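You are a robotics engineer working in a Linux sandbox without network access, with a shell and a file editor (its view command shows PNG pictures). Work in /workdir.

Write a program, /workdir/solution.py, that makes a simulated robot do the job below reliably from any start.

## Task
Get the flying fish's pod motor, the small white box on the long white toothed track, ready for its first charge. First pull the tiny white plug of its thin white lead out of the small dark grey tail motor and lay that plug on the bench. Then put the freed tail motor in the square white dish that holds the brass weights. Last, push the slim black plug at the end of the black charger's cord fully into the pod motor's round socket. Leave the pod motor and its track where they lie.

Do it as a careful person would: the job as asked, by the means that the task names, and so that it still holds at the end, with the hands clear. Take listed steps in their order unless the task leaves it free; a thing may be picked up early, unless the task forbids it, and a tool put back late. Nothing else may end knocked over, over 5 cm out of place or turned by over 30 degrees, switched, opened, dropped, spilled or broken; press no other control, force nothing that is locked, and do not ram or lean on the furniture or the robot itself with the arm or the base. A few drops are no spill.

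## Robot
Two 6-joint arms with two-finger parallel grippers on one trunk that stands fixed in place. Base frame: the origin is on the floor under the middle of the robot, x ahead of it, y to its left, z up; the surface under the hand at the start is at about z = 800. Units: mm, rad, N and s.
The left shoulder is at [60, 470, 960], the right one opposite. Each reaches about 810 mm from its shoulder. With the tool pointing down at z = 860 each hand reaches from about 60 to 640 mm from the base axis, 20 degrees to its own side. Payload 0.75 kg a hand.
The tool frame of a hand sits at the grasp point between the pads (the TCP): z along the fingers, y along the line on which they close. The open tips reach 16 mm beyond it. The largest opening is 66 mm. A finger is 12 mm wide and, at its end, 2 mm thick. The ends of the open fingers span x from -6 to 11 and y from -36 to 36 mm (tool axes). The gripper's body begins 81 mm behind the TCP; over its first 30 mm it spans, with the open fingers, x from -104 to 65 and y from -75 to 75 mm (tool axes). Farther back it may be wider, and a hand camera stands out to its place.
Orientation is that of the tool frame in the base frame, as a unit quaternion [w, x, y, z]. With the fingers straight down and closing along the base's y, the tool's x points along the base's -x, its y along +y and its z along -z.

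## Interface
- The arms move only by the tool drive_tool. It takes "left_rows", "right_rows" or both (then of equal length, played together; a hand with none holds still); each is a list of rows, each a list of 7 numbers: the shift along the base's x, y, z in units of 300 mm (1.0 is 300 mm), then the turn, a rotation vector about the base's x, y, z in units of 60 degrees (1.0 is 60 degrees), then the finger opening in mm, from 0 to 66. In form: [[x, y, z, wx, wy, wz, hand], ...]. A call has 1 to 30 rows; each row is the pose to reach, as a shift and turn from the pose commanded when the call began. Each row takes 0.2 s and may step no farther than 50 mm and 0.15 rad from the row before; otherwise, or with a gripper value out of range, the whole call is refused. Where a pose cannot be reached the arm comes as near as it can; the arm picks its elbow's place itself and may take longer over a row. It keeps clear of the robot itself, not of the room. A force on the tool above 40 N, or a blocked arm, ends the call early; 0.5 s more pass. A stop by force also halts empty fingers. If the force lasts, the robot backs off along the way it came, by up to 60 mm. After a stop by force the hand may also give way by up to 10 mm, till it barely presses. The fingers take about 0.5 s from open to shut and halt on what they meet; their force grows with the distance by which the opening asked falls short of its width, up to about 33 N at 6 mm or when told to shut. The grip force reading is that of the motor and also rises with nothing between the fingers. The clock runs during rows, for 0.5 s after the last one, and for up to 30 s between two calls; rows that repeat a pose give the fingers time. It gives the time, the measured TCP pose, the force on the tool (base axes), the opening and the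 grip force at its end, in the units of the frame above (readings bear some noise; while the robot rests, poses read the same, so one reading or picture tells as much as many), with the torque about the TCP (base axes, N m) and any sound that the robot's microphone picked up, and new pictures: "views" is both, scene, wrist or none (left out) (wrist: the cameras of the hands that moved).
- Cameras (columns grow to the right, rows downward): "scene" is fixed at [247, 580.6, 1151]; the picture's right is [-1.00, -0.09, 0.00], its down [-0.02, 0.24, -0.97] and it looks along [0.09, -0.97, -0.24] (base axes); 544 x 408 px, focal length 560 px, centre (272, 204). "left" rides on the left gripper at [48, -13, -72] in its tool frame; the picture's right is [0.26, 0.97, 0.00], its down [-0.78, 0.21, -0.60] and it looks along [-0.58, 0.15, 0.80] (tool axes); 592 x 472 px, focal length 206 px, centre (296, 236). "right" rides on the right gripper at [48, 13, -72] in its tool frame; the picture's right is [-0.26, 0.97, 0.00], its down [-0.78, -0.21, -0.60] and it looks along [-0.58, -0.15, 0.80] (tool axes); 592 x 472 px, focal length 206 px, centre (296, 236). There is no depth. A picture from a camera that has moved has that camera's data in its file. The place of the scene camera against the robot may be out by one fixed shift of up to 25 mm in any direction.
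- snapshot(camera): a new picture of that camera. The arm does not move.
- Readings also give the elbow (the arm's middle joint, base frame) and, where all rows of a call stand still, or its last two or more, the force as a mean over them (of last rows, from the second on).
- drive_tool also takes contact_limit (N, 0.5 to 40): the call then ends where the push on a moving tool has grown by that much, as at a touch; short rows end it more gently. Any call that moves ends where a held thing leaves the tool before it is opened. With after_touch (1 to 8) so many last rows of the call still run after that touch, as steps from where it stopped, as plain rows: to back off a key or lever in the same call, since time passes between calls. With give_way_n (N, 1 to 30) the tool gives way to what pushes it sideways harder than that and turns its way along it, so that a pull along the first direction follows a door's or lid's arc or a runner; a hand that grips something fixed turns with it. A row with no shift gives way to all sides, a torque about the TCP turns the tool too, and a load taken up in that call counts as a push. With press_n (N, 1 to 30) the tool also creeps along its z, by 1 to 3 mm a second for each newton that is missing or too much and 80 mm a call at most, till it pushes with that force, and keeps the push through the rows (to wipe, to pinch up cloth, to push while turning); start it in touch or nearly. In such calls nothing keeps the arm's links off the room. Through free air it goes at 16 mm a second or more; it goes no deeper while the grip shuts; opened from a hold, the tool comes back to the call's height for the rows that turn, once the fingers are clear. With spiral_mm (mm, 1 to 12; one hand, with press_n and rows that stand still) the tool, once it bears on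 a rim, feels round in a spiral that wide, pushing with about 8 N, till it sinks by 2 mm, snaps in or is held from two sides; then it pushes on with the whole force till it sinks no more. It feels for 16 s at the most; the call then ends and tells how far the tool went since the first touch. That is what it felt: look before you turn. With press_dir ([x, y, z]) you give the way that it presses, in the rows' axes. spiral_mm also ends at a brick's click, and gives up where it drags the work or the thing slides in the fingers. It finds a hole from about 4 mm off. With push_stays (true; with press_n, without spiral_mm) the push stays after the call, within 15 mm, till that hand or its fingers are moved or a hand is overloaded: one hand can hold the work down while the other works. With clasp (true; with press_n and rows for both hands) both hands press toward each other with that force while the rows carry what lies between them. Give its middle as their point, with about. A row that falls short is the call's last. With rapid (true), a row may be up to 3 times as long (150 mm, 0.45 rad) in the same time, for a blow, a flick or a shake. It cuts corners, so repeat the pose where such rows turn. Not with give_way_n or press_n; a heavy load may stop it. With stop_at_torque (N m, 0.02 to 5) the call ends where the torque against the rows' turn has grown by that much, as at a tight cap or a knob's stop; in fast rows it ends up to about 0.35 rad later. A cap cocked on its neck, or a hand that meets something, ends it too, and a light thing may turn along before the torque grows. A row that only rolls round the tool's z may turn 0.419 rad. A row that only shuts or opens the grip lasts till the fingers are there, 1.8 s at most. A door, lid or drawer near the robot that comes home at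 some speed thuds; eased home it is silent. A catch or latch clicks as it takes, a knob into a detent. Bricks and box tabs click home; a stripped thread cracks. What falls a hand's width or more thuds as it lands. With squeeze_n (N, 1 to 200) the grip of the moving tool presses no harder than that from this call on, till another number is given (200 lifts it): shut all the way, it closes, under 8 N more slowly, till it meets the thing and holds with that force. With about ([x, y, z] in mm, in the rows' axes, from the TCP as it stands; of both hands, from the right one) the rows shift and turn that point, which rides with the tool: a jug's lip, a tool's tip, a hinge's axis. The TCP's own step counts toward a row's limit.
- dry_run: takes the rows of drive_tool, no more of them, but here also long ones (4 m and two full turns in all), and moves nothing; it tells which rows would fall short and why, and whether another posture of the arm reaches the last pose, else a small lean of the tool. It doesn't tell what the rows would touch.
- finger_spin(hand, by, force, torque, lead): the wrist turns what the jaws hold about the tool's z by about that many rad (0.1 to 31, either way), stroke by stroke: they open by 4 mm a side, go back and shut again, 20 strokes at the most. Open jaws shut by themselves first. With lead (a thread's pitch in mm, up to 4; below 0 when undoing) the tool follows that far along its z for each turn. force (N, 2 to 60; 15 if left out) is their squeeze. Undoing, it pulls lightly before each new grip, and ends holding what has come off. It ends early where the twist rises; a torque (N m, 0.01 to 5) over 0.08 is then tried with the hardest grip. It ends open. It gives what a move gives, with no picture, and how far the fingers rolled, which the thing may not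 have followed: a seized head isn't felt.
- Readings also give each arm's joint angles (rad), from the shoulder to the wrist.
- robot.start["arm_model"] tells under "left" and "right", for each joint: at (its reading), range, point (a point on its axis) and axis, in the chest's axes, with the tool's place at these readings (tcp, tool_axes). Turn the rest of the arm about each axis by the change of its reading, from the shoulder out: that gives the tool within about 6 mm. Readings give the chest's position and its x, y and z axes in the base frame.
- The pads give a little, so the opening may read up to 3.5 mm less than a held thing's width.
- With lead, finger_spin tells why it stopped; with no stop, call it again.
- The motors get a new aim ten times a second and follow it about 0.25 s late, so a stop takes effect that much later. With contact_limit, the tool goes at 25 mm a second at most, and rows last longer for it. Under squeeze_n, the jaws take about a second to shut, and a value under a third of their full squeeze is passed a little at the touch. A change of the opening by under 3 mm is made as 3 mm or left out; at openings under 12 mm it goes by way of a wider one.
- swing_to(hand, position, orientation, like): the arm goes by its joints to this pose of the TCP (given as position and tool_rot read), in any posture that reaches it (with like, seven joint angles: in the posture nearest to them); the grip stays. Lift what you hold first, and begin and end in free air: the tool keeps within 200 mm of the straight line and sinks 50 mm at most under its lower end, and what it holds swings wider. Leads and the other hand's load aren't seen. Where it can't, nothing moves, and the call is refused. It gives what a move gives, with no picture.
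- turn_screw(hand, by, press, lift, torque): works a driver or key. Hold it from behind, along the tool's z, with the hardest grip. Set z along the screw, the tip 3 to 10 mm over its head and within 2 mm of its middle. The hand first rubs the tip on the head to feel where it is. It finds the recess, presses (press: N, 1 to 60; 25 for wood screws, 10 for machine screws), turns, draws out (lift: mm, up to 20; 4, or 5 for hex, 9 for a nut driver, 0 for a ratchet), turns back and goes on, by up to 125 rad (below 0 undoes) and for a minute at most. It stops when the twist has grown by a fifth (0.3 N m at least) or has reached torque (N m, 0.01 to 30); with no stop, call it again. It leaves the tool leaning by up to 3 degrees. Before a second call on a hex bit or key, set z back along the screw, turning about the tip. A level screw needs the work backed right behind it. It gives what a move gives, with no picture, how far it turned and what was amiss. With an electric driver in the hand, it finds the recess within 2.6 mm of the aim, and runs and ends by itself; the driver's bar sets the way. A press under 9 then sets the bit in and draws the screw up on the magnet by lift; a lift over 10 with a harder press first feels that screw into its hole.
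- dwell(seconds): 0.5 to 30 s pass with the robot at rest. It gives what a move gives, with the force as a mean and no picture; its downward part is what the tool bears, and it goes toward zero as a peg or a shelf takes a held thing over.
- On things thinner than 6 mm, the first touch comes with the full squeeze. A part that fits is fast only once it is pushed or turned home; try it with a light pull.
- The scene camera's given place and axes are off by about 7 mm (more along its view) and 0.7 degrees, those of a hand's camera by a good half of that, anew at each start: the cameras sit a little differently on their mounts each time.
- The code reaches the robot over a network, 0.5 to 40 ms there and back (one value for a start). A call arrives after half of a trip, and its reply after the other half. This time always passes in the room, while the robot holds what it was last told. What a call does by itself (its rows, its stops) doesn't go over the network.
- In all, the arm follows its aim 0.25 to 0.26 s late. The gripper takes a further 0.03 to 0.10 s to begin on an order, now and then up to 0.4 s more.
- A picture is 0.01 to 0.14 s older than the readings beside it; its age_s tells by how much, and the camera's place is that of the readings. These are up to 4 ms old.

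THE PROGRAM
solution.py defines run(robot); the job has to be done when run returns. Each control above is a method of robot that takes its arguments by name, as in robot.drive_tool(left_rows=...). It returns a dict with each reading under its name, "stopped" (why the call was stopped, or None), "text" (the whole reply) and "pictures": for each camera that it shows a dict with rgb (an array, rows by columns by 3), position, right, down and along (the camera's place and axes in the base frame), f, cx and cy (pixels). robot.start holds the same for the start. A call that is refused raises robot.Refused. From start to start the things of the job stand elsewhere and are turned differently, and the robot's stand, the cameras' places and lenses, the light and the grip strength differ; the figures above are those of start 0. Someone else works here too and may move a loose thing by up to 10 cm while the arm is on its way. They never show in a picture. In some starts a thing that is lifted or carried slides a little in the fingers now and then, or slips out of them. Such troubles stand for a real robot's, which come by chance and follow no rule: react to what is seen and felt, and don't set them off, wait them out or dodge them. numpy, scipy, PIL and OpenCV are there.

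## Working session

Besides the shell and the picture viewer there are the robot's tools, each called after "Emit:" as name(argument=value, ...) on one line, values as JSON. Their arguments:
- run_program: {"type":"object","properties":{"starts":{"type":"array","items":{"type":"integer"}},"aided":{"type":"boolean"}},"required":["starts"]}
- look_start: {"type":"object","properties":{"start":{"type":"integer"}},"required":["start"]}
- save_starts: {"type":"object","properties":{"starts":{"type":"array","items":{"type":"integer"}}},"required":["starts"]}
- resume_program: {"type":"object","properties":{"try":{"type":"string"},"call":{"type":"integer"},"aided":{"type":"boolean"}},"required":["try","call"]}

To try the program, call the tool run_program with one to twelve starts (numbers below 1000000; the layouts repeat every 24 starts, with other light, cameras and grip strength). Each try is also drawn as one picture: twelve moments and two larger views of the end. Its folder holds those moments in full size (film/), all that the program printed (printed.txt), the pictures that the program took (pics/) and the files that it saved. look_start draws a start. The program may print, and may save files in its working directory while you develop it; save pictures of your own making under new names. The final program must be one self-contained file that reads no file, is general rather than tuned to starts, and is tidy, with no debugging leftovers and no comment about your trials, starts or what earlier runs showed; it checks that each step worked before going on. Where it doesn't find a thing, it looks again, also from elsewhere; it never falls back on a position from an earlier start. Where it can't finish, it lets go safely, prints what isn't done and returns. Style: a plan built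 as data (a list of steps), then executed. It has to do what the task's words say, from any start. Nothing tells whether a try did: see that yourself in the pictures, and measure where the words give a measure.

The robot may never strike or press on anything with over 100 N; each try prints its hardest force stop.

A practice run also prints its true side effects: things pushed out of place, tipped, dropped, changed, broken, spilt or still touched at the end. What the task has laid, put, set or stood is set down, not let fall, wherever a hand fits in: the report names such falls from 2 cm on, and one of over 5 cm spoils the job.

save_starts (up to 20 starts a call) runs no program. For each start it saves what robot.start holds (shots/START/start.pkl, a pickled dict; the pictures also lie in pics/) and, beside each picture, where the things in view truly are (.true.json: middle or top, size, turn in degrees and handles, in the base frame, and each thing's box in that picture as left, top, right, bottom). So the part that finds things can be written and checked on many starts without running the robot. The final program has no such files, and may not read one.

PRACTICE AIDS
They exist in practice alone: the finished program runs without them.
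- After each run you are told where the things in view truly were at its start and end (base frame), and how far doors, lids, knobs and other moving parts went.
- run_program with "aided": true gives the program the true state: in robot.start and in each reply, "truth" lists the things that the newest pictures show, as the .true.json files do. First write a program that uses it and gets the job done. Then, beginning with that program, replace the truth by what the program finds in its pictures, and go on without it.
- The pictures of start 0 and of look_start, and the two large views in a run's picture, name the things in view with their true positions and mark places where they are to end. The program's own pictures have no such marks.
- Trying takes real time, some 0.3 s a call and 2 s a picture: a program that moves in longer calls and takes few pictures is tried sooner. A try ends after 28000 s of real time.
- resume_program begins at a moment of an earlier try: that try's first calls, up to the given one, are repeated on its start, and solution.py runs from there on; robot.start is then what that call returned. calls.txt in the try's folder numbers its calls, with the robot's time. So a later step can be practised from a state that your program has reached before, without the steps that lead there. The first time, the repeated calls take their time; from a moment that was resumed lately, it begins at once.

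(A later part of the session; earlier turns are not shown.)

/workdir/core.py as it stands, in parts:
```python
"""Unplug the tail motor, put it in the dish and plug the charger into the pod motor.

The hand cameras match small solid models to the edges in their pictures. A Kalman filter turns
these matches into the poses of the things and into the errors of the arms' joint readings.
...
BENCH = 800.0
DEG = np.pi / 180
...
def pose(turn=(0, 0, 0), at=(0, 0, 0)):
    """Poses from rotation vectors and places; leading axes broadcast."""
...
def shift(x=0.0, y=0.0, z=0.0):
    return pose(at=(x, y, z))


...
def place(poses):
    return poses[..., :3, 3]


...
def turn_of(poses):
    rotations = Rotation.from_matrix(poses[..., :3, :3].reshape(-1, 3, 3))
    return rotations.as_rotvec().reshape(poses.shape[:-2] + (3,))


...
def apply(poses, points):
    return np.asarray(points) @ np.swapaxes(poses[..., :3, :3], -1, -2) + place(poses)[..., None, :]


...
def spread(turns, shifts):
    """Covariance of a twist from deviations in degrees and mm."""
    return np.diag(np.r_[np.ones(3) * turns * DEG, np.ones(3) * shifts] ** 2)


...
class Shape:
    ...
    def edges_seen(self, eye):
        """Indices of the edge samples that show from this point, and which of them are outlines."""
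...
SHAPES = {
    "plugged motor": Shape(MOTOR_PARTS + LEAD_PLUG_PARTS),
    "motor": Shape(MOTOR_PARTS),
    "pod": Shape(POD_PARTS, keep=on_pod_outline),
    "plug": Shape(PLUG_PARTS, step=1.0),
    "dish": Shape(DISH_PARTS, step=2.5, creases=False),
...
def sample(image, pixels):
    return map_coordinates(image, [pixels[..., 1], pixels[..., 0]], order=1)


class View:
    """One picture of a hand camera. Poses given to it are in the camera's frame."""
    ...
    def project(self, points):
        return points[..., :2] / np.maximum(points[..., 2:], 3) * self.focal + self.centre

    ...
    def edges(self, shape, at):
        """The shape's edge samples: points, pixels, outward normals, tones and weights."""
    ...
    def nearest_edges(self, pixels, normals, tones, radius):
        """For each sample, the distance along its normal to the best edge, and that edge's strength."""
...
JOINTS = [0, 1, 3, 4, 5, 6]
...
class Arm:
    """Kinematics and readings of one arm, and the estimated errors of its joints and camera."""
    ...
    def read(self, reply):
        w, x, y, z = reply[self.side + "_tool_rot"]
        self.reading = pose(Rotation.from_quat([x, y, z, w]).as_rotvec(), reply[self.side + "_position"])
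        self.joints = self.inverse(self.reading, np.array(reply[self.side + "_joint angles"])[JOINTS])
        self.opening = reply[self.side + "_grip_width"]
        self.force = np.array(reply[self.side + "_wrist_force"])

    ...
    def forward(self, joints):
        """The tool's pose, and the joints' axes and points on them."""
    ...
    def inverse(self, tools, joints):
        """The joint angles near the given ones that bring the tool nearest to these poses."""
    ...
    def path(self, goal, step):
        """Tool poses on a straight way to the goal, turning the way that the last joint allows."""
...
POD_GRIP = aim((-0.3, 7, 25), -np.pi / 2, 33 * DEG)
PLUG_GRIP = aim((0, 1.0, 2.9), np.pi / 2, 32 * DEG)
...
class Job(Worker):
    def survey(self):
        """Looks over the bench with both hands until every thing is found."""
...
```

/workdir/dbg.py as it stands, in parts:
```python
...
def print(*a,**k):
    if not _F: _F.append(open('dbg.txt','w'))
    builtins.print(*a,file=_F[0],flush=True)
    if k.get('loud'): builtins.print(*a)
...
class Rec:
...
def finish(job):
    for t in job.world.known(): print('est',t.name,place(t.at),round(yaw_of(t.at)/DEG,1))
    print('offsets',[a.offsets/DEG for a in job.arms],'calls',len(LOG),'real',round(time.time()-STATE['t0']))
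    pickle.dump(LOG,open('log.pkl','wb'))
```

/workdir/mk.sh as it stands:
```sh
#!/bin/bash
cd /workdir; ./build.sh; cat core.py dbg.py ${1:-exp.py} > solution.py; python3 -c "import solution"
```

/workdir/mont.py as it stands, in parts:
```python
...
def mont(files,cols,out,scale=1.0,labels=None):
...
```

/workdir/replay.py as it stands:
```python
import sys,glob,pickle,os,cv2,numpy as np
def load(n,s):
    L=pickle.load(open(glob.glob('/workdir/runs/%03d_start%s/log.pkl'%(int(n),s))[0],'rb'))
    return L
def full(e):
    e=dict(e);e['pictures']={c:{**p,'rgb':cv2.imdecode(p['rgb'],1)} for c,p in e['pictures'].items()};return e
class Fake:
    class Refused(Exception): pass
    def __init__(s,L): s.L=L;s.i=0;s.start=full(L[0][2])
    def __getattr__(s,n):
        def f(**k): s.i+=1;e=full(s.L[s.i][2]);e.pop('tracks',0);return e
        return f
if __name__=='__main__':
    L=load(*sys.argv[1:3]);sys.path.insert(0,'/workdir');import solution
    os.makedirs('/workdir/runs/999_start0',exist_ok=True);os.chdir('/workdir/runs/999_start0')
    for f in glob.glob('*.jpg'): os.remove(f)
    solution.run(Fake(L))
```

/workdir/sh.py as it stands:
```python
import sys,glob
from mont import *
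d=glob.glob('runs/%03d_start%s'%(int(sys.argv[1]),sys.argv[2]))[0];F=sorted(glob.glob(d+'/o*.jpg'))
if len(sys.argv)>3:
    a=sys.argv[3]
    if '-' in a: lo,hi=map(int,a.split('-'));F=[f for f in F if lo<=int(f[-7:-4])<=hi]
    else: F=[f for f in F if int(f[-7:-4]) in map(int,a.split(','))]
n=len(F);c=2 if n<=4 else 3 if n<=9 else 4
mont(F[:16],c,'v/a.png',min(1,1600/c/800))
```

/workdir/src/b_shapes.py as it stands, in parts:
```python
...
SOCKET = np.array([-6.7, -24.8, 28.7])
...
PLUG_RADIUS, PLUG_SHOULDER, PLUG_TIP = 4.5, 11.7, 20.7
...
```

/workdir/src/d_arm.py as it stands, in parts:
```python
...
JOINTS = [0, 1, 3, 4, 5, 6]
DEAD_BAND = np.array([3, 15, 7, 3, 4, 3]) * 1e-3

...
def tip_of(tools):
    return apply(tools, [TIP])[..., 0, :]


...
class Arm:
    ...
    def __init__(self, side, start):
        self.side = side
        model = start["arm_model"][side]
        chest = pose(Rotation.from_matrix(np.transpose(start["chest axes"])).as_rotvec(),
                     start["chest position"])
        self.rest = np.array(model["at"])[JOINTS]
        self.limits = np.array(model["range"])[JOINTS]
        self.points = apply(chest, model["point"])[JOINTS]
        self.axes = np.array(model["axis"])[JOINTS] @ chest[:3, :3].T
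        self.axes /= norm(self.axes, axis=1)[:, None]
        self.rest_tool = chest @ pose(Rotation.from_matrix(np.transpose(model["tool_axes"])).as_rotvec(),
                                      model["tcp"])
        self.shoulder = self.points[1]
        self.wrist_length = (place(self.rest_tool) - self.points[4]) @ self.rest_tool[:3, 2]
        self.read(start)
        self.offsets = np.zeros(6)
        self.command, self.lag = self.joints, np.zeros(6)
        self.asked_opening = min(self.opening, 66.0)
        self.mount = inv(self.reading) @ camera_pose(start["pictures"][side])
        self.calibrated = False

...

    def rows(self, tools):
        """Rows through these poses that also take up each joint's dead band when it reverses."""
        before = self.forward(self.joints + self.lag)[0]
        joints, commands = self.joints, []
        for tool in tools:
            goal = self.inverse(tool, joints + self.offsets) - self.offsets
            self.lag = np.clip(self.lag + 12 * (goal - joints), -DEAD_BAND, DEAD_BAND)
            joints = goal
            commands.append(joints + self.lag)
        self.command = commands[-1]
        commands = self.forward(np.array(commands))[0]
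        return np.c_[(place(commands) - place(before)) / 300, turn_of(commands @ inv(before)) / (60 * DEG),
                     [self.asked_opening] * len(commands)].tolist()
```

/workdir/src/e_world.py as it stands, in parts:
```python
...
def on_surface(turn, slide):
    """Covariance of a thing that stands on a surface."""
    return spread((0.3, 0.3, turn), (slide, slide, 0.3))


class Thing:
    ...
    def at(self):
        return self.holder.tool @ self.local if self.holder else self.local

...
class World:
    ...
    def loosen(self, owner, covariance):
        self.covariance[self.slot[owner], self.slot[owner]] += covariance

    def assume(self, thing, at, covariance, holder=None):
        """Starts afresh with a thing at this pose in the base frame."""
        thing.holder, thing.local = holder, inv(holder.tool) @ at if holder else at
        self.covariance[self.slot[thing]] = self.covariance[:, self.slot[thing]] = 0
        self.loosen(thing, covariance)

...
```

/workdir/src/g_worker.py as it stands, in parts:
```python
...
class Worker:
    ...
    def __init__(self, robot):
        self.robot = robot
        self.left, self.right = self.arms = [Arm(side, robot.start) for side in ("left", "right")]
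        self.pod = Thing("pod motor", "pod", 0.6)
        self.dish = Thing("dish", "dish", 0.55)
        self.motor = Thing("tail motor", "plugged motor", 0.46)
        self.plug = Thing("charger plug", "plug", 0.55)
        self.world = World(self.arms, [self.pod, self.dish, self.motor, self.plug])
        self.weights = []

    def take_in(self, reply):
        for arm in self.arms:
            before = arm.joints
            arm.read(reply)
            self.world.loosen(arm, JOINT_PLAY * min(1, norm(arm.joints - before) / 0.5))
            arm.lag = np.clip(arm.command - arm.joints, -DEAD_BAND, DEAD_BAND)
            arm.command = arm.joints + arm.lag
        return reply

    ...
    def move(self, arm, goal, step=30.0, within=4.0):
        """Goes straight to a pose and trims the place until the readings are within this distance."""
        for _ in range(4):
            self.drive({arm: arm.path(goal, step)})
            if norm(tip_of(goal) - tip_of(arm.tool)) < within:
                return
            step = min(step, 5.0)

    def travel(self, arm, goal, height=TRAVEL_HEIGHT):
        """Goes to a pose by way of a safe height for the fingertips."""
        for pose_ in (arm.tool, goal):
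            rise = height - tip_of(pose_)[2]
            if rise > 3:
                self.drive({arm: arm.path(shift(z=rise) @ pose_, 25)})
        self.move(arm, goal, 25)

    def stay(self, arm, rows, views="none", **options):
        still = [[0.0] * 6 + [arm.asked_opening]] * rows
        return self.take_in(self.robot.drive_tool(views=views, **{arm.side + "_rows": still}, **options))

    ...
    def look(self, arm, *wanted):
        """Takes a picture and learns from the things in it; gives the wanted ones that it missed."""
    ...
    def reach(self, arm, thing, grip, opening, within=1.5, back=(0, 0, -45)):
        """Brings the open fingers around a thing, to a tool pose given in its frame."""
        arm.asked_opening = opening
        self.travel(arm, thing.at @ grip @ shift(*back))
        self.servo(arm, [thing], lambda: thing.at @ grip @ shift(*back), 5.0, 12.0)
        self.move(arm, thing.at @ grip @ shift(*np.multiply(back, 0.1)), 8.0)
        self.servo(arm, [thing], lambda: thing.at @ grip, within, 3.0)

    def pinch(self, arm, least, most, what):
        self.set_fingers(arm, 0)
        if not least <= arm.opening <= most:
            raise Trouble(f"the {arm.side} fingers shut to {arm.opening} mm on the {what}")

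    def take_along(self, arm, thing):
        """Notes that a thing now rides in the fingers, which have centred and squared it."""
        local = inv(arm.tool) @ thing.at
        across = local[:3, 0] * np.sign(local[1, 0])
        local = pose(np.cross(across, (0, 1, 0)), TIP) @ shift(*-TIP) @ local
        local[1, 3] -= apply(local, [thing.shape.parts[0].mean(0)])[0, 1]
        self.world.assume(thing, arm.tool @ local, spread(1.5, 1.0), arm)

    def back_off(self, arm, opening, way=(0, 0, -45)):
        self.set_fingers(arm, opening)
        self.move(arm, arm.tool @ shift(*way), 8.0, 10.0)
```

```bash
cd /workdir; cat > lag2.py <<'E'
import sys
from core import *
from replay import load,full
np.set_printoptions(precision=1,suppress=True,linewidth=220)
L=load(*sys.argv[1:3]);st=full(L[0][2])
for side in ('right','left'):
    a=Arm(side,st);cmd=a.reading.copy();q0=a.joints.copy();c0=q0.copy();T=[];G=[];D=[]
    print(side)
    for i,(n,kw,e) in enumerate(L[1:],1):
        rows=kw.get(side+'_rows')
        if rows is None: continue
        r=np.array(rows[-1]);new=pose(r[3:6]*60*DEG)@pose(turn_of(cmd));new[:3,3]=place(cmd)+r[:3]*300;cmd=new
        a.read(e);c=a.inverse(cmd,a.joints)
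        tool,ax,pt=a.forward(a.joints)
        tau=ax@np.array(e[side+'_torque'])+np.cross(ax,place(tool)-pt)@a.force/1000
        qr=np.array(e[side+'_joint angles'])[JOINTS]
        T.append(tau);G.append((c-a.joints)*1e3);D.append((a.joints-q0)*1e3)
        if abs(D[-1]).max()>8: print('%3d'%i,'dq',np.round((a.joints-q0)*1e3).astype(int),'lag',np.round((c-a.joints)*1e3).astype(int),'tau',tau.round(2).tolist(),'q-qr',np.round((a.joints-qr)*1e3).astype(int))
        q0=a.joints.copy();c0=c
    T=np.array(T);G=np.array(G)
    for j in range(6):
        p=np.polyfit(T[:,j],G[:,j],1);print(j,p,np.std(G[:,j]),np.std(G[:,j]-np.polyval(p,T[:,j])))
E
python3 lag2.py 8 1
```

```text
right
  1 dq [-158  350 -125 -176 -419 -128] lag [ -2   8 -11  -3  -8   2] tau [-0.54, 1.96, 6.04, 0.38, 4.19, 0.05] q-qr [ 0  1 -1  1  1 -1]
  4 dq [ 118 -468  613  -67 -142   84] lag [  8 -16   3  -9  -2  17] tau [0.29, -0.68, -5.02, -0.36, -2.68, 0.03] q-qr [ 0  0  0  0  0 -1]
 10 dq [-215  706 -675  550  -46 1226] lag [ -9  13  -7  33  -8 -19] tau [0.48, -2.49, -1.89, 0.29, -0.26, -0.11] q-qr [ 1  0 -1 -3  1  2]
 11 dq [ -14   43   55   71 -101  -87] lag [ -7  14  -5  30  -8 -24] tau [-0.2, -3.8, -3.36, 0.37, -0.88, -0.05] q-qr [ 0  1  1  0 -2 -1]
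 13 dq [ 27 100 -25  20 -77 -31] lag [ -3  11 -24  26  -5 -28] tau [1.38, 1.47, 5.95, -0.5, 4.28, -0.04] q-qr [ 1  0 -1 -3  0  4]
 14 dq [  2  -1 -10  -7   5  -4] lag [ -8 -17 -19  22  -1 -24] tau [0.96, 3.7, 4.57, -0.32, 1.96, 0.08] q-qr [ 1 -1  3  1 -2  0]
 16 dq [-1  1 -1 -9 -2 16] lag [ -9  15 -30  26   8 -19] tau [1.32, 1.76, 6.35, -0.38, 4.28, 0.01] q-qr [ 1 -1 -1  0  0  0]
 17 dq [  0   9 -14   8  11   2] lag [ -6  10 -23  23   5 -18] tau [1.38, 1.54, 5.87, -0.5, 3.85, -0.03] q-qr [ 2  1 -1 -2  2  2]
 21 dq [-4  0  2  3  2 -8] lag [ -8 -24   1  31  -5 -28] tau [-0.66, -0.99, -5.09, 0.35, -3.66, -0.05] q-qr [-1  2 -1  1  2 -1]
 24 dq [ -1 -14 -15  -9  42  13] lag [ -8 -37 -15  23   0 -15] tau [0.33, 4.8, 2.89, -0.36, 0.24, 0.01] q-qr [ 0  1  1  2 -1 -2]
 25 dq [  37   68 -178   21  159 -163] lag [  0  12 -29  19  10 -18] tau [1.31, 2.76, 6.89, -0.75, 4.82, -0.01] q-qr [ 0  1 -4 -1  4  1]
 26 dq [  8  18  -2 -11 -12  -9] lag [ -3  14 -29  19   4 -14] tau [1.53, 2.34, 6.65, -0.38, 4.93, 0.01] q-qr [ 1 -1  1  0 -1  1]
 28 dq [ -4  13  34  24 -54 -19] lag [ -5  13 -10  15  -1 -14] tau [-0.51, -5.24, -4.43, 0.55, -1.37, -0.04] q-qr [1 1 0 1 0 1]
 29 dq [ 0  1 10 -4 -8  0] lag [ -5  13 -20  19   7 -14] tau [1.07, -0.9, 1.34, 0.14, 1.43, -0.02] q-qr [ 0  0 -3  1  1  1]
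 30 dq [-32 -70  19 -14  75   0] lag [ -6 -30 -12  18   6 -11] tau [-0.95, 0.68, -4.13, 0.18, -4.15, -0.05] q-qr [ 0  1 -1 -1  1  1]
 32 dq [-218 -106  155  189   50 -335] lag [ -6 -36   2  21   6 -18] tau [-2.5, -0.08, -5.59, 0.33, -4.97, -0.04] q-qr [ 0  1 -1 -2  2  1]
 51 dq [ -2 -35 -11  -4  41  25] lag [ -4 -31 -19  14  10  -8] tau [0.89, 4.78, 3.59, -0.76, 0.51, -0.02] q-qr [ 0 -2  2  0 -2 -1]
 52 dq [ 90  10 -43 -20 -31  92] lag [ -1  12 -26  15   7 -11] tau [1.67, 1.92, 6.04, -0.72, 4.48, 0.01] q-qr [ 1  0  2  2 -2 -2]
 53 dq [   0   61   60   28 -100  -72] lag [ -6  23 -22  21  14 -16] tau [-0.57, -3.02, -3.06, 0.52, -0.94, -0.03] q-qr [ 0  2 -2 -1  1  0]
 55 dq [ -4  32 -15  21  14  19] lag [ -8  25 -46  18  24  -8] tau [2.53, 1.83, 6.06, -0.93, 4.15, -0.08] q-qr [-1  0 -1  0 -1  0]
 56 dq [ -2  13 -39  -7  25   8] lag [ -8  16 -30  19   8 -14] tau [2.3, 1.55, 5.88, -0.64, 4.12, 0.01] q-qr [ 0  0 -1  2  2 -2]
 58 dq [ 40  66  -1  24 -82 -19] lag [ -3  19 -29  20   7 -18] tau [1.17, -0.47, 2.32, -0.13, 2.43, -0.0] q-qr [ 0  0  0 -2  0  0]
0 [ 0.1 -5.2] 3.6934672337788363 3.6906472554698238
1 [-2.3 -0.2] 18.749538257891004 18.04181836940345
2 [ -1.9 -15.9] 11.9024744526065 8.353944279584924
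3 [ 4.  20.2] 9.924538453162324 9.781265594563383
4 [0.5 3.9] 8.934762787086322 8.797862997896681
5 [ 51.3 -14.8] 10.340201460841023 10.045435653865722
left
  1 dq [-189  272 -225 -197 -223 -191] lag [  1  14 -20 -10   6   7] tau [-0.93, 2.94, 6.55, 0.33, 5.23, 0.06] q-qr [-1  0  1  1 -2 -1]
  4 dq [ 232 -212  349  -14  -97  218] lag [  4 -24  -6  -3   4   6] tau [0.48, -0.3, -5.48, -0.34, -4.15, -0.02] q-qr [ 0  1  1 -1  0  0]
  7 dq [-323 -714  828   66 -208 -325] lag [  6 -10  16 -12 -17  15] tau [0.62, 0.05, -4.22, -0.06, -2.41, -0.01] q-qr [ 0 -1 -1  0  1  1]
  8 dq [  6  -1  29 -14 -26  12] lag [ 11  21  11 -16 -15  20] tau [-0.46, -1.41, -2.09, -0.36, -0.12, 0.01] q-qr [ 0 -2  0  0  0  1]
  9 dq [ 7 12  1 -7 -2  8] lag [  8  28  -4 -14  -5  17] tau [-0.75, 0.61, 3.61, -0.0, 1.65, 0.04] q-qr [ 1  0  1  0 -1  2]
 33 dq [ -17  993 -996  529 -172 1517] lag [ -6  14  -9  38 -17 -34] tau [0.65, 1.74, 5.75, -0.42, 4.33, 0.01] q-qr [ 0 -2  1  1 -2  1]
 34 dq [  24   36  -14    3 -132  107] lag [ -7  15 -18  43 -14 -36] tau [0.97, 1.22, 5.31, -0.22, 4.07, 0.05] q-qr [-1 -1  1  0 -2 -1]
 35 dq [ -4  49  50  42 -95 -47] lag [-10  15  -4  48 -10 -48] tau [0.15, -3.54, -2.39, 0.22, -0.41, -0.08] q-qr [ 0  1 -1 -1 -1  1]
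 36 dq [-5  1  0  0  9  0] lag [ -8 -16   3  49 -11 -52] tau [-0.55, -0.79, -3.98, 0.26, -2.88, -0.02] q-qr [ 0  0 -3 -1  1  3]
 38 dq [ -3 -14   2  10   6   0] lag [ -9 -38   8  47 -15 -45] tau [-0.89, 1.18, -4.71, 0.06, -4.11, -0.16] q-qr [-1  1 -1  3  2 -1]
 40 dq [-13  -2  -7  25   9 -31] lag [-10 -35  -9  50  -7 -45] tau [-0.45, 4.54, 1.93, -0.5, -0.23, -0.03] q-qr [ 0  0  0  1 -1 -2]
 42 dq [ 20  95 -90  -2 -25   9] lag [ -5  17 -19  42 -10 -35] tau [0.74, 0.77, 5.03, -0.29, 3.9, 0.05] q-qr [ 0 -1  2  3 -2 -4]
 43 dq [ -2  28 -19 -15   3  21] lag [ -9  17 -20  48  -4 -41] tau [1.35, 0.33, 5.05, -0.17, 3.77, 0.08] q-qr [1 1 0 1 0 1]
 45 dq [  8  22 -29  -4  10  15] lag [ -8  12  -9  56  -9 -48] tau [0.31, -1.39, 0.75, -0.09, 1.21, -0.09] q-qr [ 0  0  1  0 -1 -1]
 46 dq [ -5   1   7  16  -7 -18] lag [ -9 -18  -4  48 -10 -45] tau [-0.36, -1.29, -4.5, 0.27, -2.93, -0.11] q-qr [ 0  0 -1  1 -1 -3]
 48 dq [ -1   0 -12  -9  12   4] lag [-10 -24 -12  53  -7 -55] tau [1.35, 4.3, 3.69, -0.38, 1.38, -0.11] q-qr [ 1  0  2 -1 -1  1]
0 [-1.  -4.6] 6.218631725332309 6.163169991802186
1 [-3.3 -4.5] 22.189503631978337 21.28158969228549
2 [-1.9 -6.2] 10.27216691557554 6.457352419704681
3 [-10.4  31.2] 26.174908908800546 26.034188937698406
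4 [ 0.5 -7.6] 7.260833441340666 7.094991351716356
5 [170.  -25.4] 25.819885224195975 22.973419176743462
```

```bash
cd /workdir; ls runs/008_start1/film runs/008_start1/pics; python3 sh.py 8 1 22,27,31,49,59,64; cat mont.py
```

```text
runs/008_start1/film:
00_0s.png
01_11s.png
02_24s.png
03_32s.png
04_43s.png
05_49s.png
06_65s.png
07_71s.png
08_82s.png
09_88s.png
10_98s.png
11_100s.png

runs/008_start1/pics:
000_left.json
000_left.png
000_right.json
000_right.png
000_scene.json
000_scene.png
002_left.json
002_left.png
003_right.json
003_right.png
007_left.json
007_left.png
008_right.json
008_right.png
016_right.json
016_right.png
020_right.json
020_right.png
025_right.json
025_right.png
028_right.json
028_right.png
034_right.json
034_right.png
039_right.json
039_right.png
049_left.json
049_left.png
051_left.json
051_left.png
055_left.json
055_left.png
061_left.json
061_left.png
067_right.json
067_right.png
070_right.json
070_right.png
073_right.json
073_right.png
079_right.json
079_right.png
import sys,cv2,numpy as np
def mont(files,cols,out,scale=1.0,labels=None):
    ims=[cv2.imread(f) if isinstance(f,str) else f for f in files]
    ims=[cv2.resize(i,None,fx=scale,fy=scale,interpolation=cv2.INTER_AREA if scale<1 else cv2.INTER_CUBIC) for i in ims]
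    h=max(i.shape[0] for i in ims);w=max(i.shape[1] for i in ims)
    rows=(len(ims)+cols-1)//cols
    M=np.zeros((rows*h,cols*w,3),np.uint8)
    for k,i in enumerate(ims):
        if labels: cv2.putText(i,str(labels[k]),(4,16),0,0.5,(0,255,255),1)
        M[k//cols*h:k//cols*h+i.shape[0],k%cols*w:k%cols*w+i.shape[1]]=i
    cv2.imwrite(out,M)
def zoom(f,u,v,w=120,h=100,s=6,grid=True):
    im=cv2.imread(f) if isinstance(f,str) else f
    x0,y0=int(u-w/2),int(v-h/2)
    M=np.array([[s,0,-x0*s+(s-1)/2],[0,s,-y0*s+(s-1)/2]],float)
    o=cv2.warpAffine(im,M,(w*s,h*s),flags=cv2.INTER_CUBIC)
    o=(255*(o/255.)**0.7).astype(np.uint8)
    if grid:
        for x in range((x0//10+1)*10,x0+w,10):
            X=int((x-x0)*s+(s-1)/2);cv2.line(o,(X,0),(X,6),(0,255,255),1)
            if x%20==0: cv2.putText(o,str(x),(X-12,18),0,0.4,(0,255,255),1)
        for y in range((y0//10+1)*10,y0+h,10):
            Y=int((y-y0)*s+(s-1)/2);cv2.line(o,(0,Y),(6,Y),(0,255,255),1)
            if y%20==0: cv2.putText(o,str(y),(8,Y+4),0,0.4,(0,255,255),1)
    return o
def rect(pic,z,x0,x1,y0,y1,s=2,grid=50):
    # top view: columns = -y ... rows = -x
    ys=np.arange(y1,y0,-1/s);xs=np.arange(x1,x0,-1/s)
    Y,X=np.meshgrid(ys,xs)
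    d=np.stack([X,Y,np.full_like(X,z)],-1)-np.array(pic['position'])
    Z=d@np.array(pic['along']);u=pic['cx']-.5+pic['f']*(d@np.array(pic['right']))/Z;v=pic['cy']-.5+pic['f']*(d@np.array(pic['down']))/Z
    u[Z<1]=-9
    o=cv2.remap(np.ascontiguousarray(pic['rgb'][...,::-1]),u.astype('f4'),v.astype('f4'),cv2.INTER_CUBIC)
    if grid:
        for y in range(int(np.ceil(y0/grid))*grid,int(y1),grid):
            c=int((y1-y)*s);cv2.line(o,(c,0),(c,8),(0,255,255));cv2.putText(o,str(y),(c-12,20),0,0.4,(0,255,255))
        for x in range(int(np.ceil(x0/grid))*grid,int(x1),grid):
            c=int((x1-x)*s);cv2.line(o,(0,c),(8,c),(0,255,255));cv2.putText(o,str(x),(10,c+4),0,0.4,(0,255,255))
    return o
```

View /workdir/v/a.png

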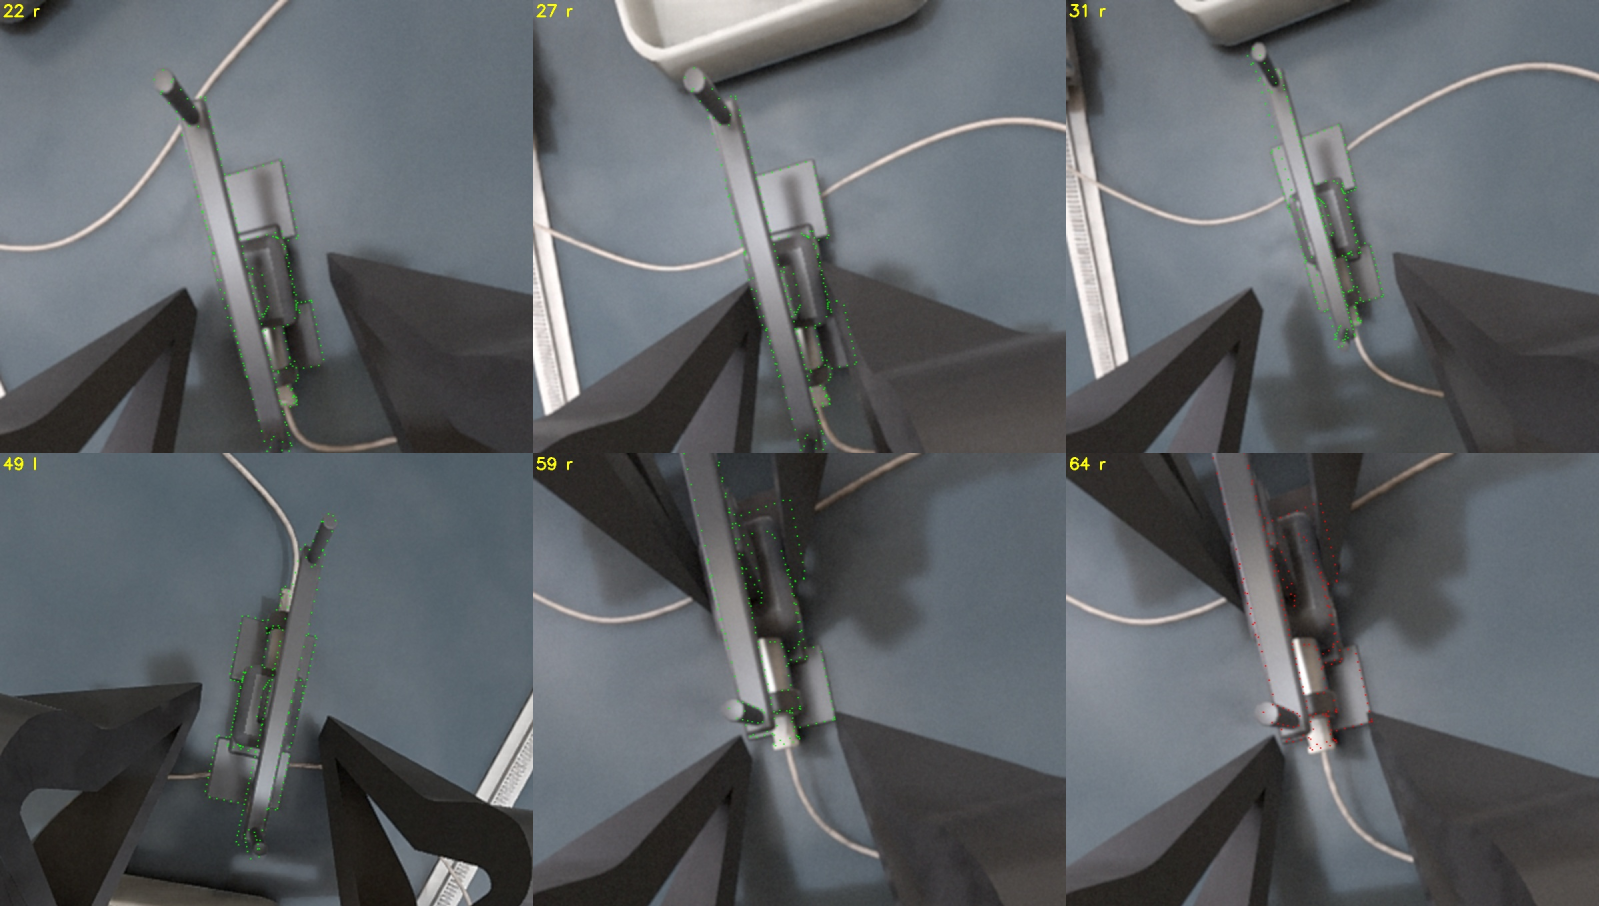

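```bash
cd /workdir; cat > hits.py <<'E'
import sys,collections
from core import *
from replay import load,full
def tracks(runs,name):
    for r,s in runs:
        for i,(n,kw,e) in enumerate(load(r,s)):
            for t in e.get('tracks',[]):
                if t['name']==name and t['at'] is not None:
                    v=View(full(e)['pictures'][t['side']]);v.free=np.unpackbits(t['free'])[:v.grey.size].reshape(v.grey.shape).astype('f4');yield (r,s,i),v,t
if __name__=='__main__':
    S=collections.defaultdict(lambda:np.zeros(4))
    for k,v,t in tracks([(8,1)],'tail motor'):
        if norm(place(t['at']))>170: continue
        sh=SHAPES[t['shape']];seen,outl=sh.edges_seen(place(inv(t['at'])))
        pts,px,n,tones,w=v.edges(sh,t['at']);ok=(sample(v.free,px)>.99)&(w>0)
        d,s=v.nearest_edges(px,n,tones,2.5);c=np.minimum(s/np.where(tones==0,.04,.08),1)
        for j in np.flatnonzero(ok):
            p=sh.part[seen[j]];key=(p,bool(outl[j]),round(pts[j][2]) if p in(7,1,2,3) else 0)
            S[key]+=[w[j],w[j]*c[j]*np.exp(-d[j]**2),w[j]*c[j],w[j]*c[j]*d[j]]
    for k in sorted(S):
        a=S[k]
        if a[0]>60: print(k,'w%.0f hit%.2f clear%.2f d%.2f'%(a[0],a[1]/a[0],a[2]/a[0],a[3]/a[2]))
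E
python3 hits.py
python3 - <<'E'
import sys;sys.path.insert(0,'/workdir')
from hits import *
from mont import *
ims=[]
for k,v,t in tracks([(8,1)],'tail motor'):
    if k[2] in (22,59,49):
        sh=SHAPES[t['shape']];pts,px,n,tones,w=v.edges(sh,t['at']);c=v.project(apply(t['at'],[[0,0,28]]))[0]
        x0,y0=int(c[0]-55),int(c[1]-100);s=5
        o=cv2.warpAffine(v.rgb[...,::-1],np.array([[s,0,-x0*s+2],[0,s,-y0*s+2]],float),(110*s,200*s),flags=cv2.INTER_CUBIC);o=(255*np.clip(o/200,0,1)**.7).astype('u1')
        d,st=v.nearest_edges(px,n,tones,2.5);h=np.minimum(st/.04,1)*np.exp(-d**2)
        for p,hh in zip((px-(x0,y0))*s+2,h): cv2.circle(o,(int(p[0]),int(p[1])),1,(0,255,0) if hh>.5 else (0,0,255),-1)
        ims.append(o)
mont(ims,3,'/workdir/v/a.png')
E
```

```text
(np.int64(0), True, 0) w1738 hit0.45 clear0.87 d0.25
(np.int64(1), False, 4) w91 hit0.27 clear0.76 d1.08
(np.int64(1), True, 1) w628 hit0.46 clear0.89 d0.04
(np.int64(1), True, 4) w235 hit0.36 clear0.81 d-0.10
(np.int64(2), False, 0) w136 hit0.56 clear0.86 d-0.45
(np.int64(2), True, 0) w1578 hit0.73 clear0.95 d-0.05
(np.int64(3), True, 0) w1540 hit0.57 clear0.91 d-0.36
(np.int64(4), True, 0) w506 hit0.51 clear0.94 d-0.28
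(np.int64(5), False, 0) w164 hit0.45 clear0.79 d0.33
(np.int64(5), True, 0) w431 hit0.50 clear0.88 d-0.12
(np.int64(6), False, 0) w280 hit0.39 clear0.82 d-0.41
(np.int64(6), True, 0) w694 hit0.41 clear0.84 d0.14
(np.int64(7), False, 44) w1547 hit0.64 clear0.89 d-0.04
(np.int64(7), True, 42) w2160 hit0.53 clear0.87 d-0.30
(np.int64(7), True, 44) w2117 hit0.59 clear0.90 d-0.26
(np.int64(8), False, 0) w72 hit0.28 clear0.71 d0.82
(np.int64(8), True, 0) w591 hit0.41 clear0.72 d0.04
(np.int64(9), False, 0) w126 hit0.48 clear0.92 d-0.04
(np.int64(9), True, 0) w870 hit0.55 clear0.93 d-0.09
(np.int64(10), False, 0) w107 hit0.44 clear0.97 d0.96
(np.int64(10), True, 0) w247 hit0.63 clear0.94 d-0.04
(np.int64(11), False, 0) w121 hit0.33 clear0.89 d0.02
(np.int64(11), True, 0) w300 hit0.33 clear0.67 d0.02
```

View /workdir/v/a.png

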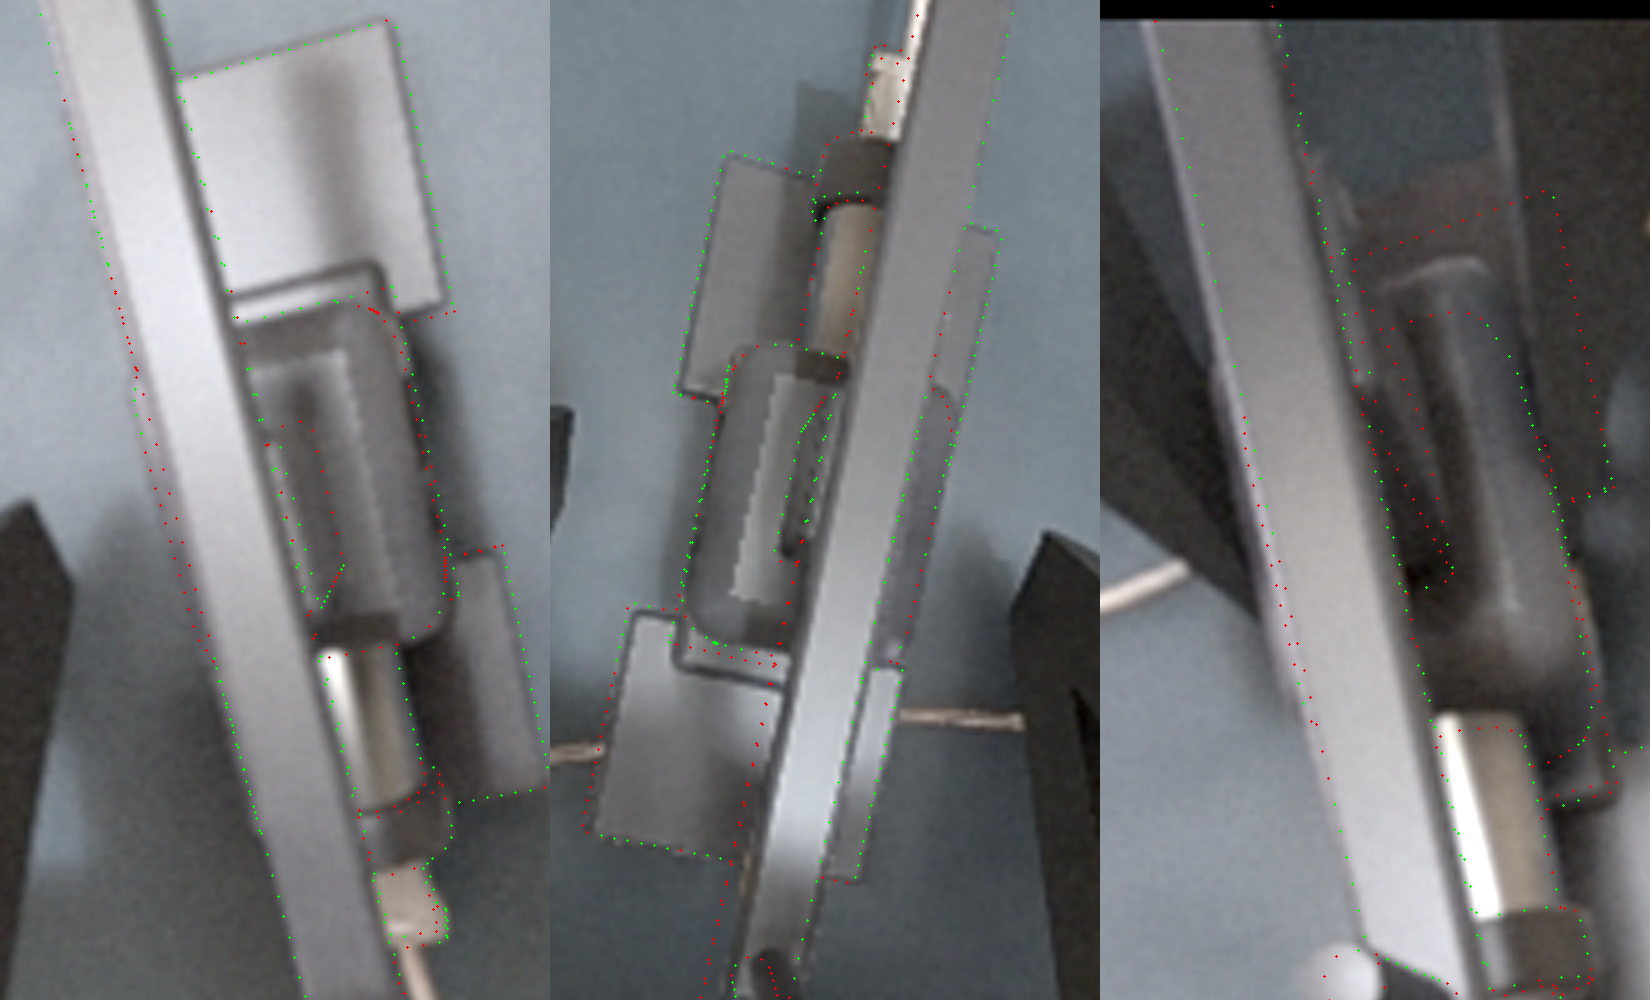

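```bash
cd /workdir; python3 - <<'E'
import re
def sub(f,a,b):
    s=open(f).read();assert a in s,(f,a);open(f,'w').write(s.replace(a,b))
f='src/d_arm.py'
sub(f,"DEAD_BAND = np.array([3, 15, 7, 3, 4, 3]) * 1e-3","DEAD_BAND = np.array([3, 22, 9, 3, 5, 3]) * 1e-3")
sub(f,"        self.command, self.lag = self.joints, np.zeros(6)\n","        self.target, self.band = self.joints, DEAD_BAND\n        self.lead = self.former_lead = np.zeros(6)\n")
s=open(f).read();i=s.index("    def rows(self, tools):")
s=s[:i]+'''    def rows(self, tools):
        """Rows through these poses. Each joint's command leads it by its dead band, in the way it turns."""
        before = self.forward(self.joints + self.lead * self.band)[0]
        self.target, commands = self.joints, []
        for tool in tools:
            target = self.inverse(tool, self.target + self.offsets) - self.offsets
            self.lead = np.clip(self.lead + (target - self.target) / 0.0015, -1, 1)
            self.target = target
            commands.append(target + self.lead * self.band)
        commands = self.forward(np.array(commands))[0]
        return np.c_[(place(commands) - place(before)) / 300, turn_of(commands @ inv(before)) / (60 * DEG),
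                     [self.asked_opening] * len(commands)].tolist()

    def review(self, moved, freely):
        """Learns from how the joints followed their last rows where in their dead bands they are."""
        short = self.target - self.joints
        slid = (np.abs(self.lead) == 1) & (self.lead * moved > 0.005)
        turned_back = freely & slid & (self.lead * self.former_lead < -0.9) & (np.abs(moved) < 0.15)
        self.band = np.clip(self.band + turned_back * self.lead * short / 5, 0.6 * DEAD_BAND, 1.4 * DEAD_BAND)
        self.lead = self.former_lead = np.where(slid, self.lead, np.clip(self.lead + short / self.band, -1, 1))
        self.target = self.joints
'''
open(f,'w').write(s)
f='src/g_worker.py'
sub(f,'''            arm.lag = np.clip(arm.command - arm.joints, -DEAD_BAND, DEAD_BAND)
            arm.command = arm.joints + arm.lag
''','''            arm.review(arm.joints - before, not reply["stopped"])
''')
sub(f,'"plugged motor", 0.46','"plugged motor", 0.4')
E
cat > exp.py <<'E'
def run(robot):
    job=Job(Rec(robot));s=job
    try:
        s.survey()
        left,right,pod,plug=s.left,s.right,s.pod,s.plug
        plug.least_quality=0.4;pod.least_quality=0.45
        s.reach(right,plug,shift(z=2)@PLUG_GRIP,30)
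        s.move(right,shift(z=-6)@right.tool,2,10)
        s.look(right,plug)
        s.pinch(right,5,11,'plug');s.take_along(right,plug)
        s.look(right,plug)
        front=lambda gap: pod.at@shift(*SOCKET)@shift(y=-gap-PLUG_TIP,z=-PLUG_RADIUS)@inv(plug.local)
        s.travel(right,front(50),BENCH+35)
        s.look(right,plug,pod)
        s.reach(left,pod,POD_GRIP,58)
        s.pinch(left,25,33,'pod');s.world.loosen(pod,on_surface(1.5,1.5))
        s.look(left,pod,plug)
        for gap in (15,6,4):
            s.move(right,front(gap),4,1)
            s.look(right,plug,pod);s.look(left,pod,plug)
            print('rel',apply(inv(pod.at)@plug.at,[[0,PLUG_TIP,PLUG_RADIUS]])[0]-SOCKET,turn_of(inv(pod.at)@plug.at)/DEG)
        s.move(right,front(2),2,0.7)
        s.look(right,plug,pod);s.look(left,pod,plug)
        print('rel',apply(inv(pod.at)@plug.at,[[0,PLUG_TIP,PLUG_RADIUS]])[0]-SOCKET,turn_of(inv(pod.at)@plug.at)/DEG)
        way=(right.reading@inv(right.tool)@pod.at)[:3,1]
        t0=tip_of(right.tool),tip_of(left.tool)
        o=s.stay(right,5,press_n=20,press_dir=way.tolist(),spiral_mm=4);print(o['text'][-900:],loud=True)
        print('went',tip_of(right.tool)-t0[0],tip_of(left.tool)-t0[1],right.force,left.force,loud=True)
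        s.world.loosen(pod,on_surface(2,4));s.world.loosen(plug,on_surface(2,3))
        s.look(right,plug,pod);s.look(left,pod,plug)
        print('rel',apply(inv(pod.at)@plug.at,[[0,PLUG_TIP,PLUG_RADIUS]])[0]-SOCKET,turn_of(inv(pod.at)@plug.at)/DEG)
        s.world.assume(plug,plug.at,spread(3,2))
        s.back_off(right,24);s.back_off(left,58)
        s.look(right,plug,pod);s.look(left,pod,plug)
        print('rel',apply(inv(pod.at)@plug.at,[[0,PLUG_TIP,PLUG_RADIUS]])[0]-SOCKET,turn_of(inv(pod.at)@plug.at)/DEG)
    except Exception: print(traceback.format_exc()[-500:],loud=True)
    finish(job)
E
./mk.sh
```

```text
(no output)
```

Emit:
run_program(starts=[0])

```text
start 0: the program ran to its end; ended at 108 s after 64 calls; force stops 0; side effects: none; picture: runs/009_start0/film.png
truly, at the start (base frame, mm): tail motor middle [490.0, -130.0, 813.0], turned 0.0 degrees; parts dish middle [459.0, -18.0, 811.0], turned 95.0 degrees; charger plug middle [370.0, -261.0, 805.0], turned 0.0 degrees; pod motor middle [354.0, -24.0, 823.0], turned 0.0 degrees; toothed track middle [350.0, -25.0, 802.0], slid to -0.0 (shut -130.0, open 140.0); brass ballast weight middle [439.0, -20.0, 811.0], turned 95.0 degrees; brass ballast weight middle [457.0, 2.0, 811.0], turned 95.0 degrees; brass ballast weight middle [481.0, -36.0, 811.0], turned 95.0 degrees; rocker arm middle [490.0, -130.0, 840.0], turned to 0.0 degrees (shut 0.0, open 35.0); battery lid catch middle [493.0, 177.0, 832.0], slid to 0.0 (shut 0.0, open 7.0); charger cord middle [346.0, -399.0, 803.0]; battery lid middle [496.0, 210.0, 829.0], turned to -0.0 degrees (shut 0.0, open 105.0); dive key middle [536.0, 177.0, 829.0], slid to -0.0 (shut 0.0, open 2.0); tail lead middle [524.0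, -117.0, 804.0]; climb key middle [559.0, 177.0, 829.0], slid to -0.0 (shut 0.0, open 2.0); remote control middle [530.0, 210.0, 814.0], turned -90.0 degrees
truly, at the end (base frame, mm): tail motor middle [490.0, -130.0, 813.0], turned 0.0 degrees; parts dish middle [459.0, -18.0, 811.0], turned 95.0 degrees; charger plug middle [324.0, -50.0, 805.0], turned 15.0 degrees; pod motor middle [367.0, -20.0, 823.0], turned -2.0 degrees; pod power switch middle [360.0, -13.0, 843.0], slid to 0.0 (shut 0.0, open 6.0); toothed track middle [363.0, -22.0, 802.0], slid to 0.1 (shut -130.0, open 140.0); brass ballast weight middle [439.0, -20.0, 811.0], turned 95.0 degrees; brass ballast weight middle [457.0, 2.0, 811.0], turned 95.0 degrees; brass ballast weight middle [481.0, -36.0, 811.0], turned 95.0 degrees; rocker arm middle [490.0, -130.0, 840.0], turned to 0.0 degrees (shut 0.0, open 35.0); tail lead middle [526.0, -118.0, 804.0]; charger cord middle [341.0, -349.0, 803.0]
truly, parts that move: toothed track slides from -130 (shut) to 140 (open) mm: -0 at the start, -0 to 0.1 on the way, 0.1 at the end; rocker arm turns from 0 (shut) to 35 (open) degrees: 0 at the start, 0 to 0 on the way, 0 at the end; battery lid catch slides from 0 (shut) to 7 (open) mm: 0 at the start, 0 to 0 on the way, 0 at the end; battery lid turns from 0 (shut) to 105 (open) degrees: -0 at the start, -0 to -0 on the way, -0 at the end; dive key slides from 0 (shut) to 2 (open) mm: -0 at the start, -0 to -0 on the way, -0 at the end; climb key slides from 0 (shut) to 2 (open) mm: -0 at the start, -0 to -0 on the way, -0 at the end; tail right key slides from 0 (shut) to 2 (open) mm: -0 at the start, -0 to -0 on the way, -0 at the end; remote power switch slides from 0 (shut) to 8 (open) mm: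 0 at the start, 0 to 0 on the way, 0 at the end
 6.72, 5.22]
left_torque: [-0.3, 0.22, -0.18]
left_grip_width: 29.4
left_grip_force: 33.6
left_joint angles: [0.859, 0.614, 0.0, 1.545, 0.674, 0.646, 2.016]
left_elbow: [205.1, 302.1, 1170.8]
right_position: [326.0, -49.3, 833.2]
right_tool_rot: [-0.143, 0.707, 0.665, 0.195]
right_wrist_force: [0.6, -0.1, 3.5]
right_mean force: [-4.39, -17.55, 3.75]
right_torque: [0.13, -0.09, -0.08]
right_grip_width: 7.8
right_grip_force: 32.7
right_joint angles: [0.922, 0.45, 0.0, 1.829, 0.49, 0.466, 2.157]
right_elbow: [171.1, -323.0, 1203.8]
right joints allow a turn about the tool's z of: [0.873, -5.236]
the right tool went since the first touch: [-9.7, 28.7, 3.1]
chest position: [-0.1, -0.1, 960.0]
chest axes: [[1.0, 0.0, 0.0003], [0.0, 1.0, 0.0001], [-0.0003, -0.0001, 1.0]]
stopped in row 5 (right hand): it sank and bears again, or is held from two sides; the commanded pose is now the measured one
went [-8.9 33.1 -1.5] [ 9.7  7.3 -0.1] [ 0.6 -0.1  3.5] [-0.9  2.8  1.5]
```

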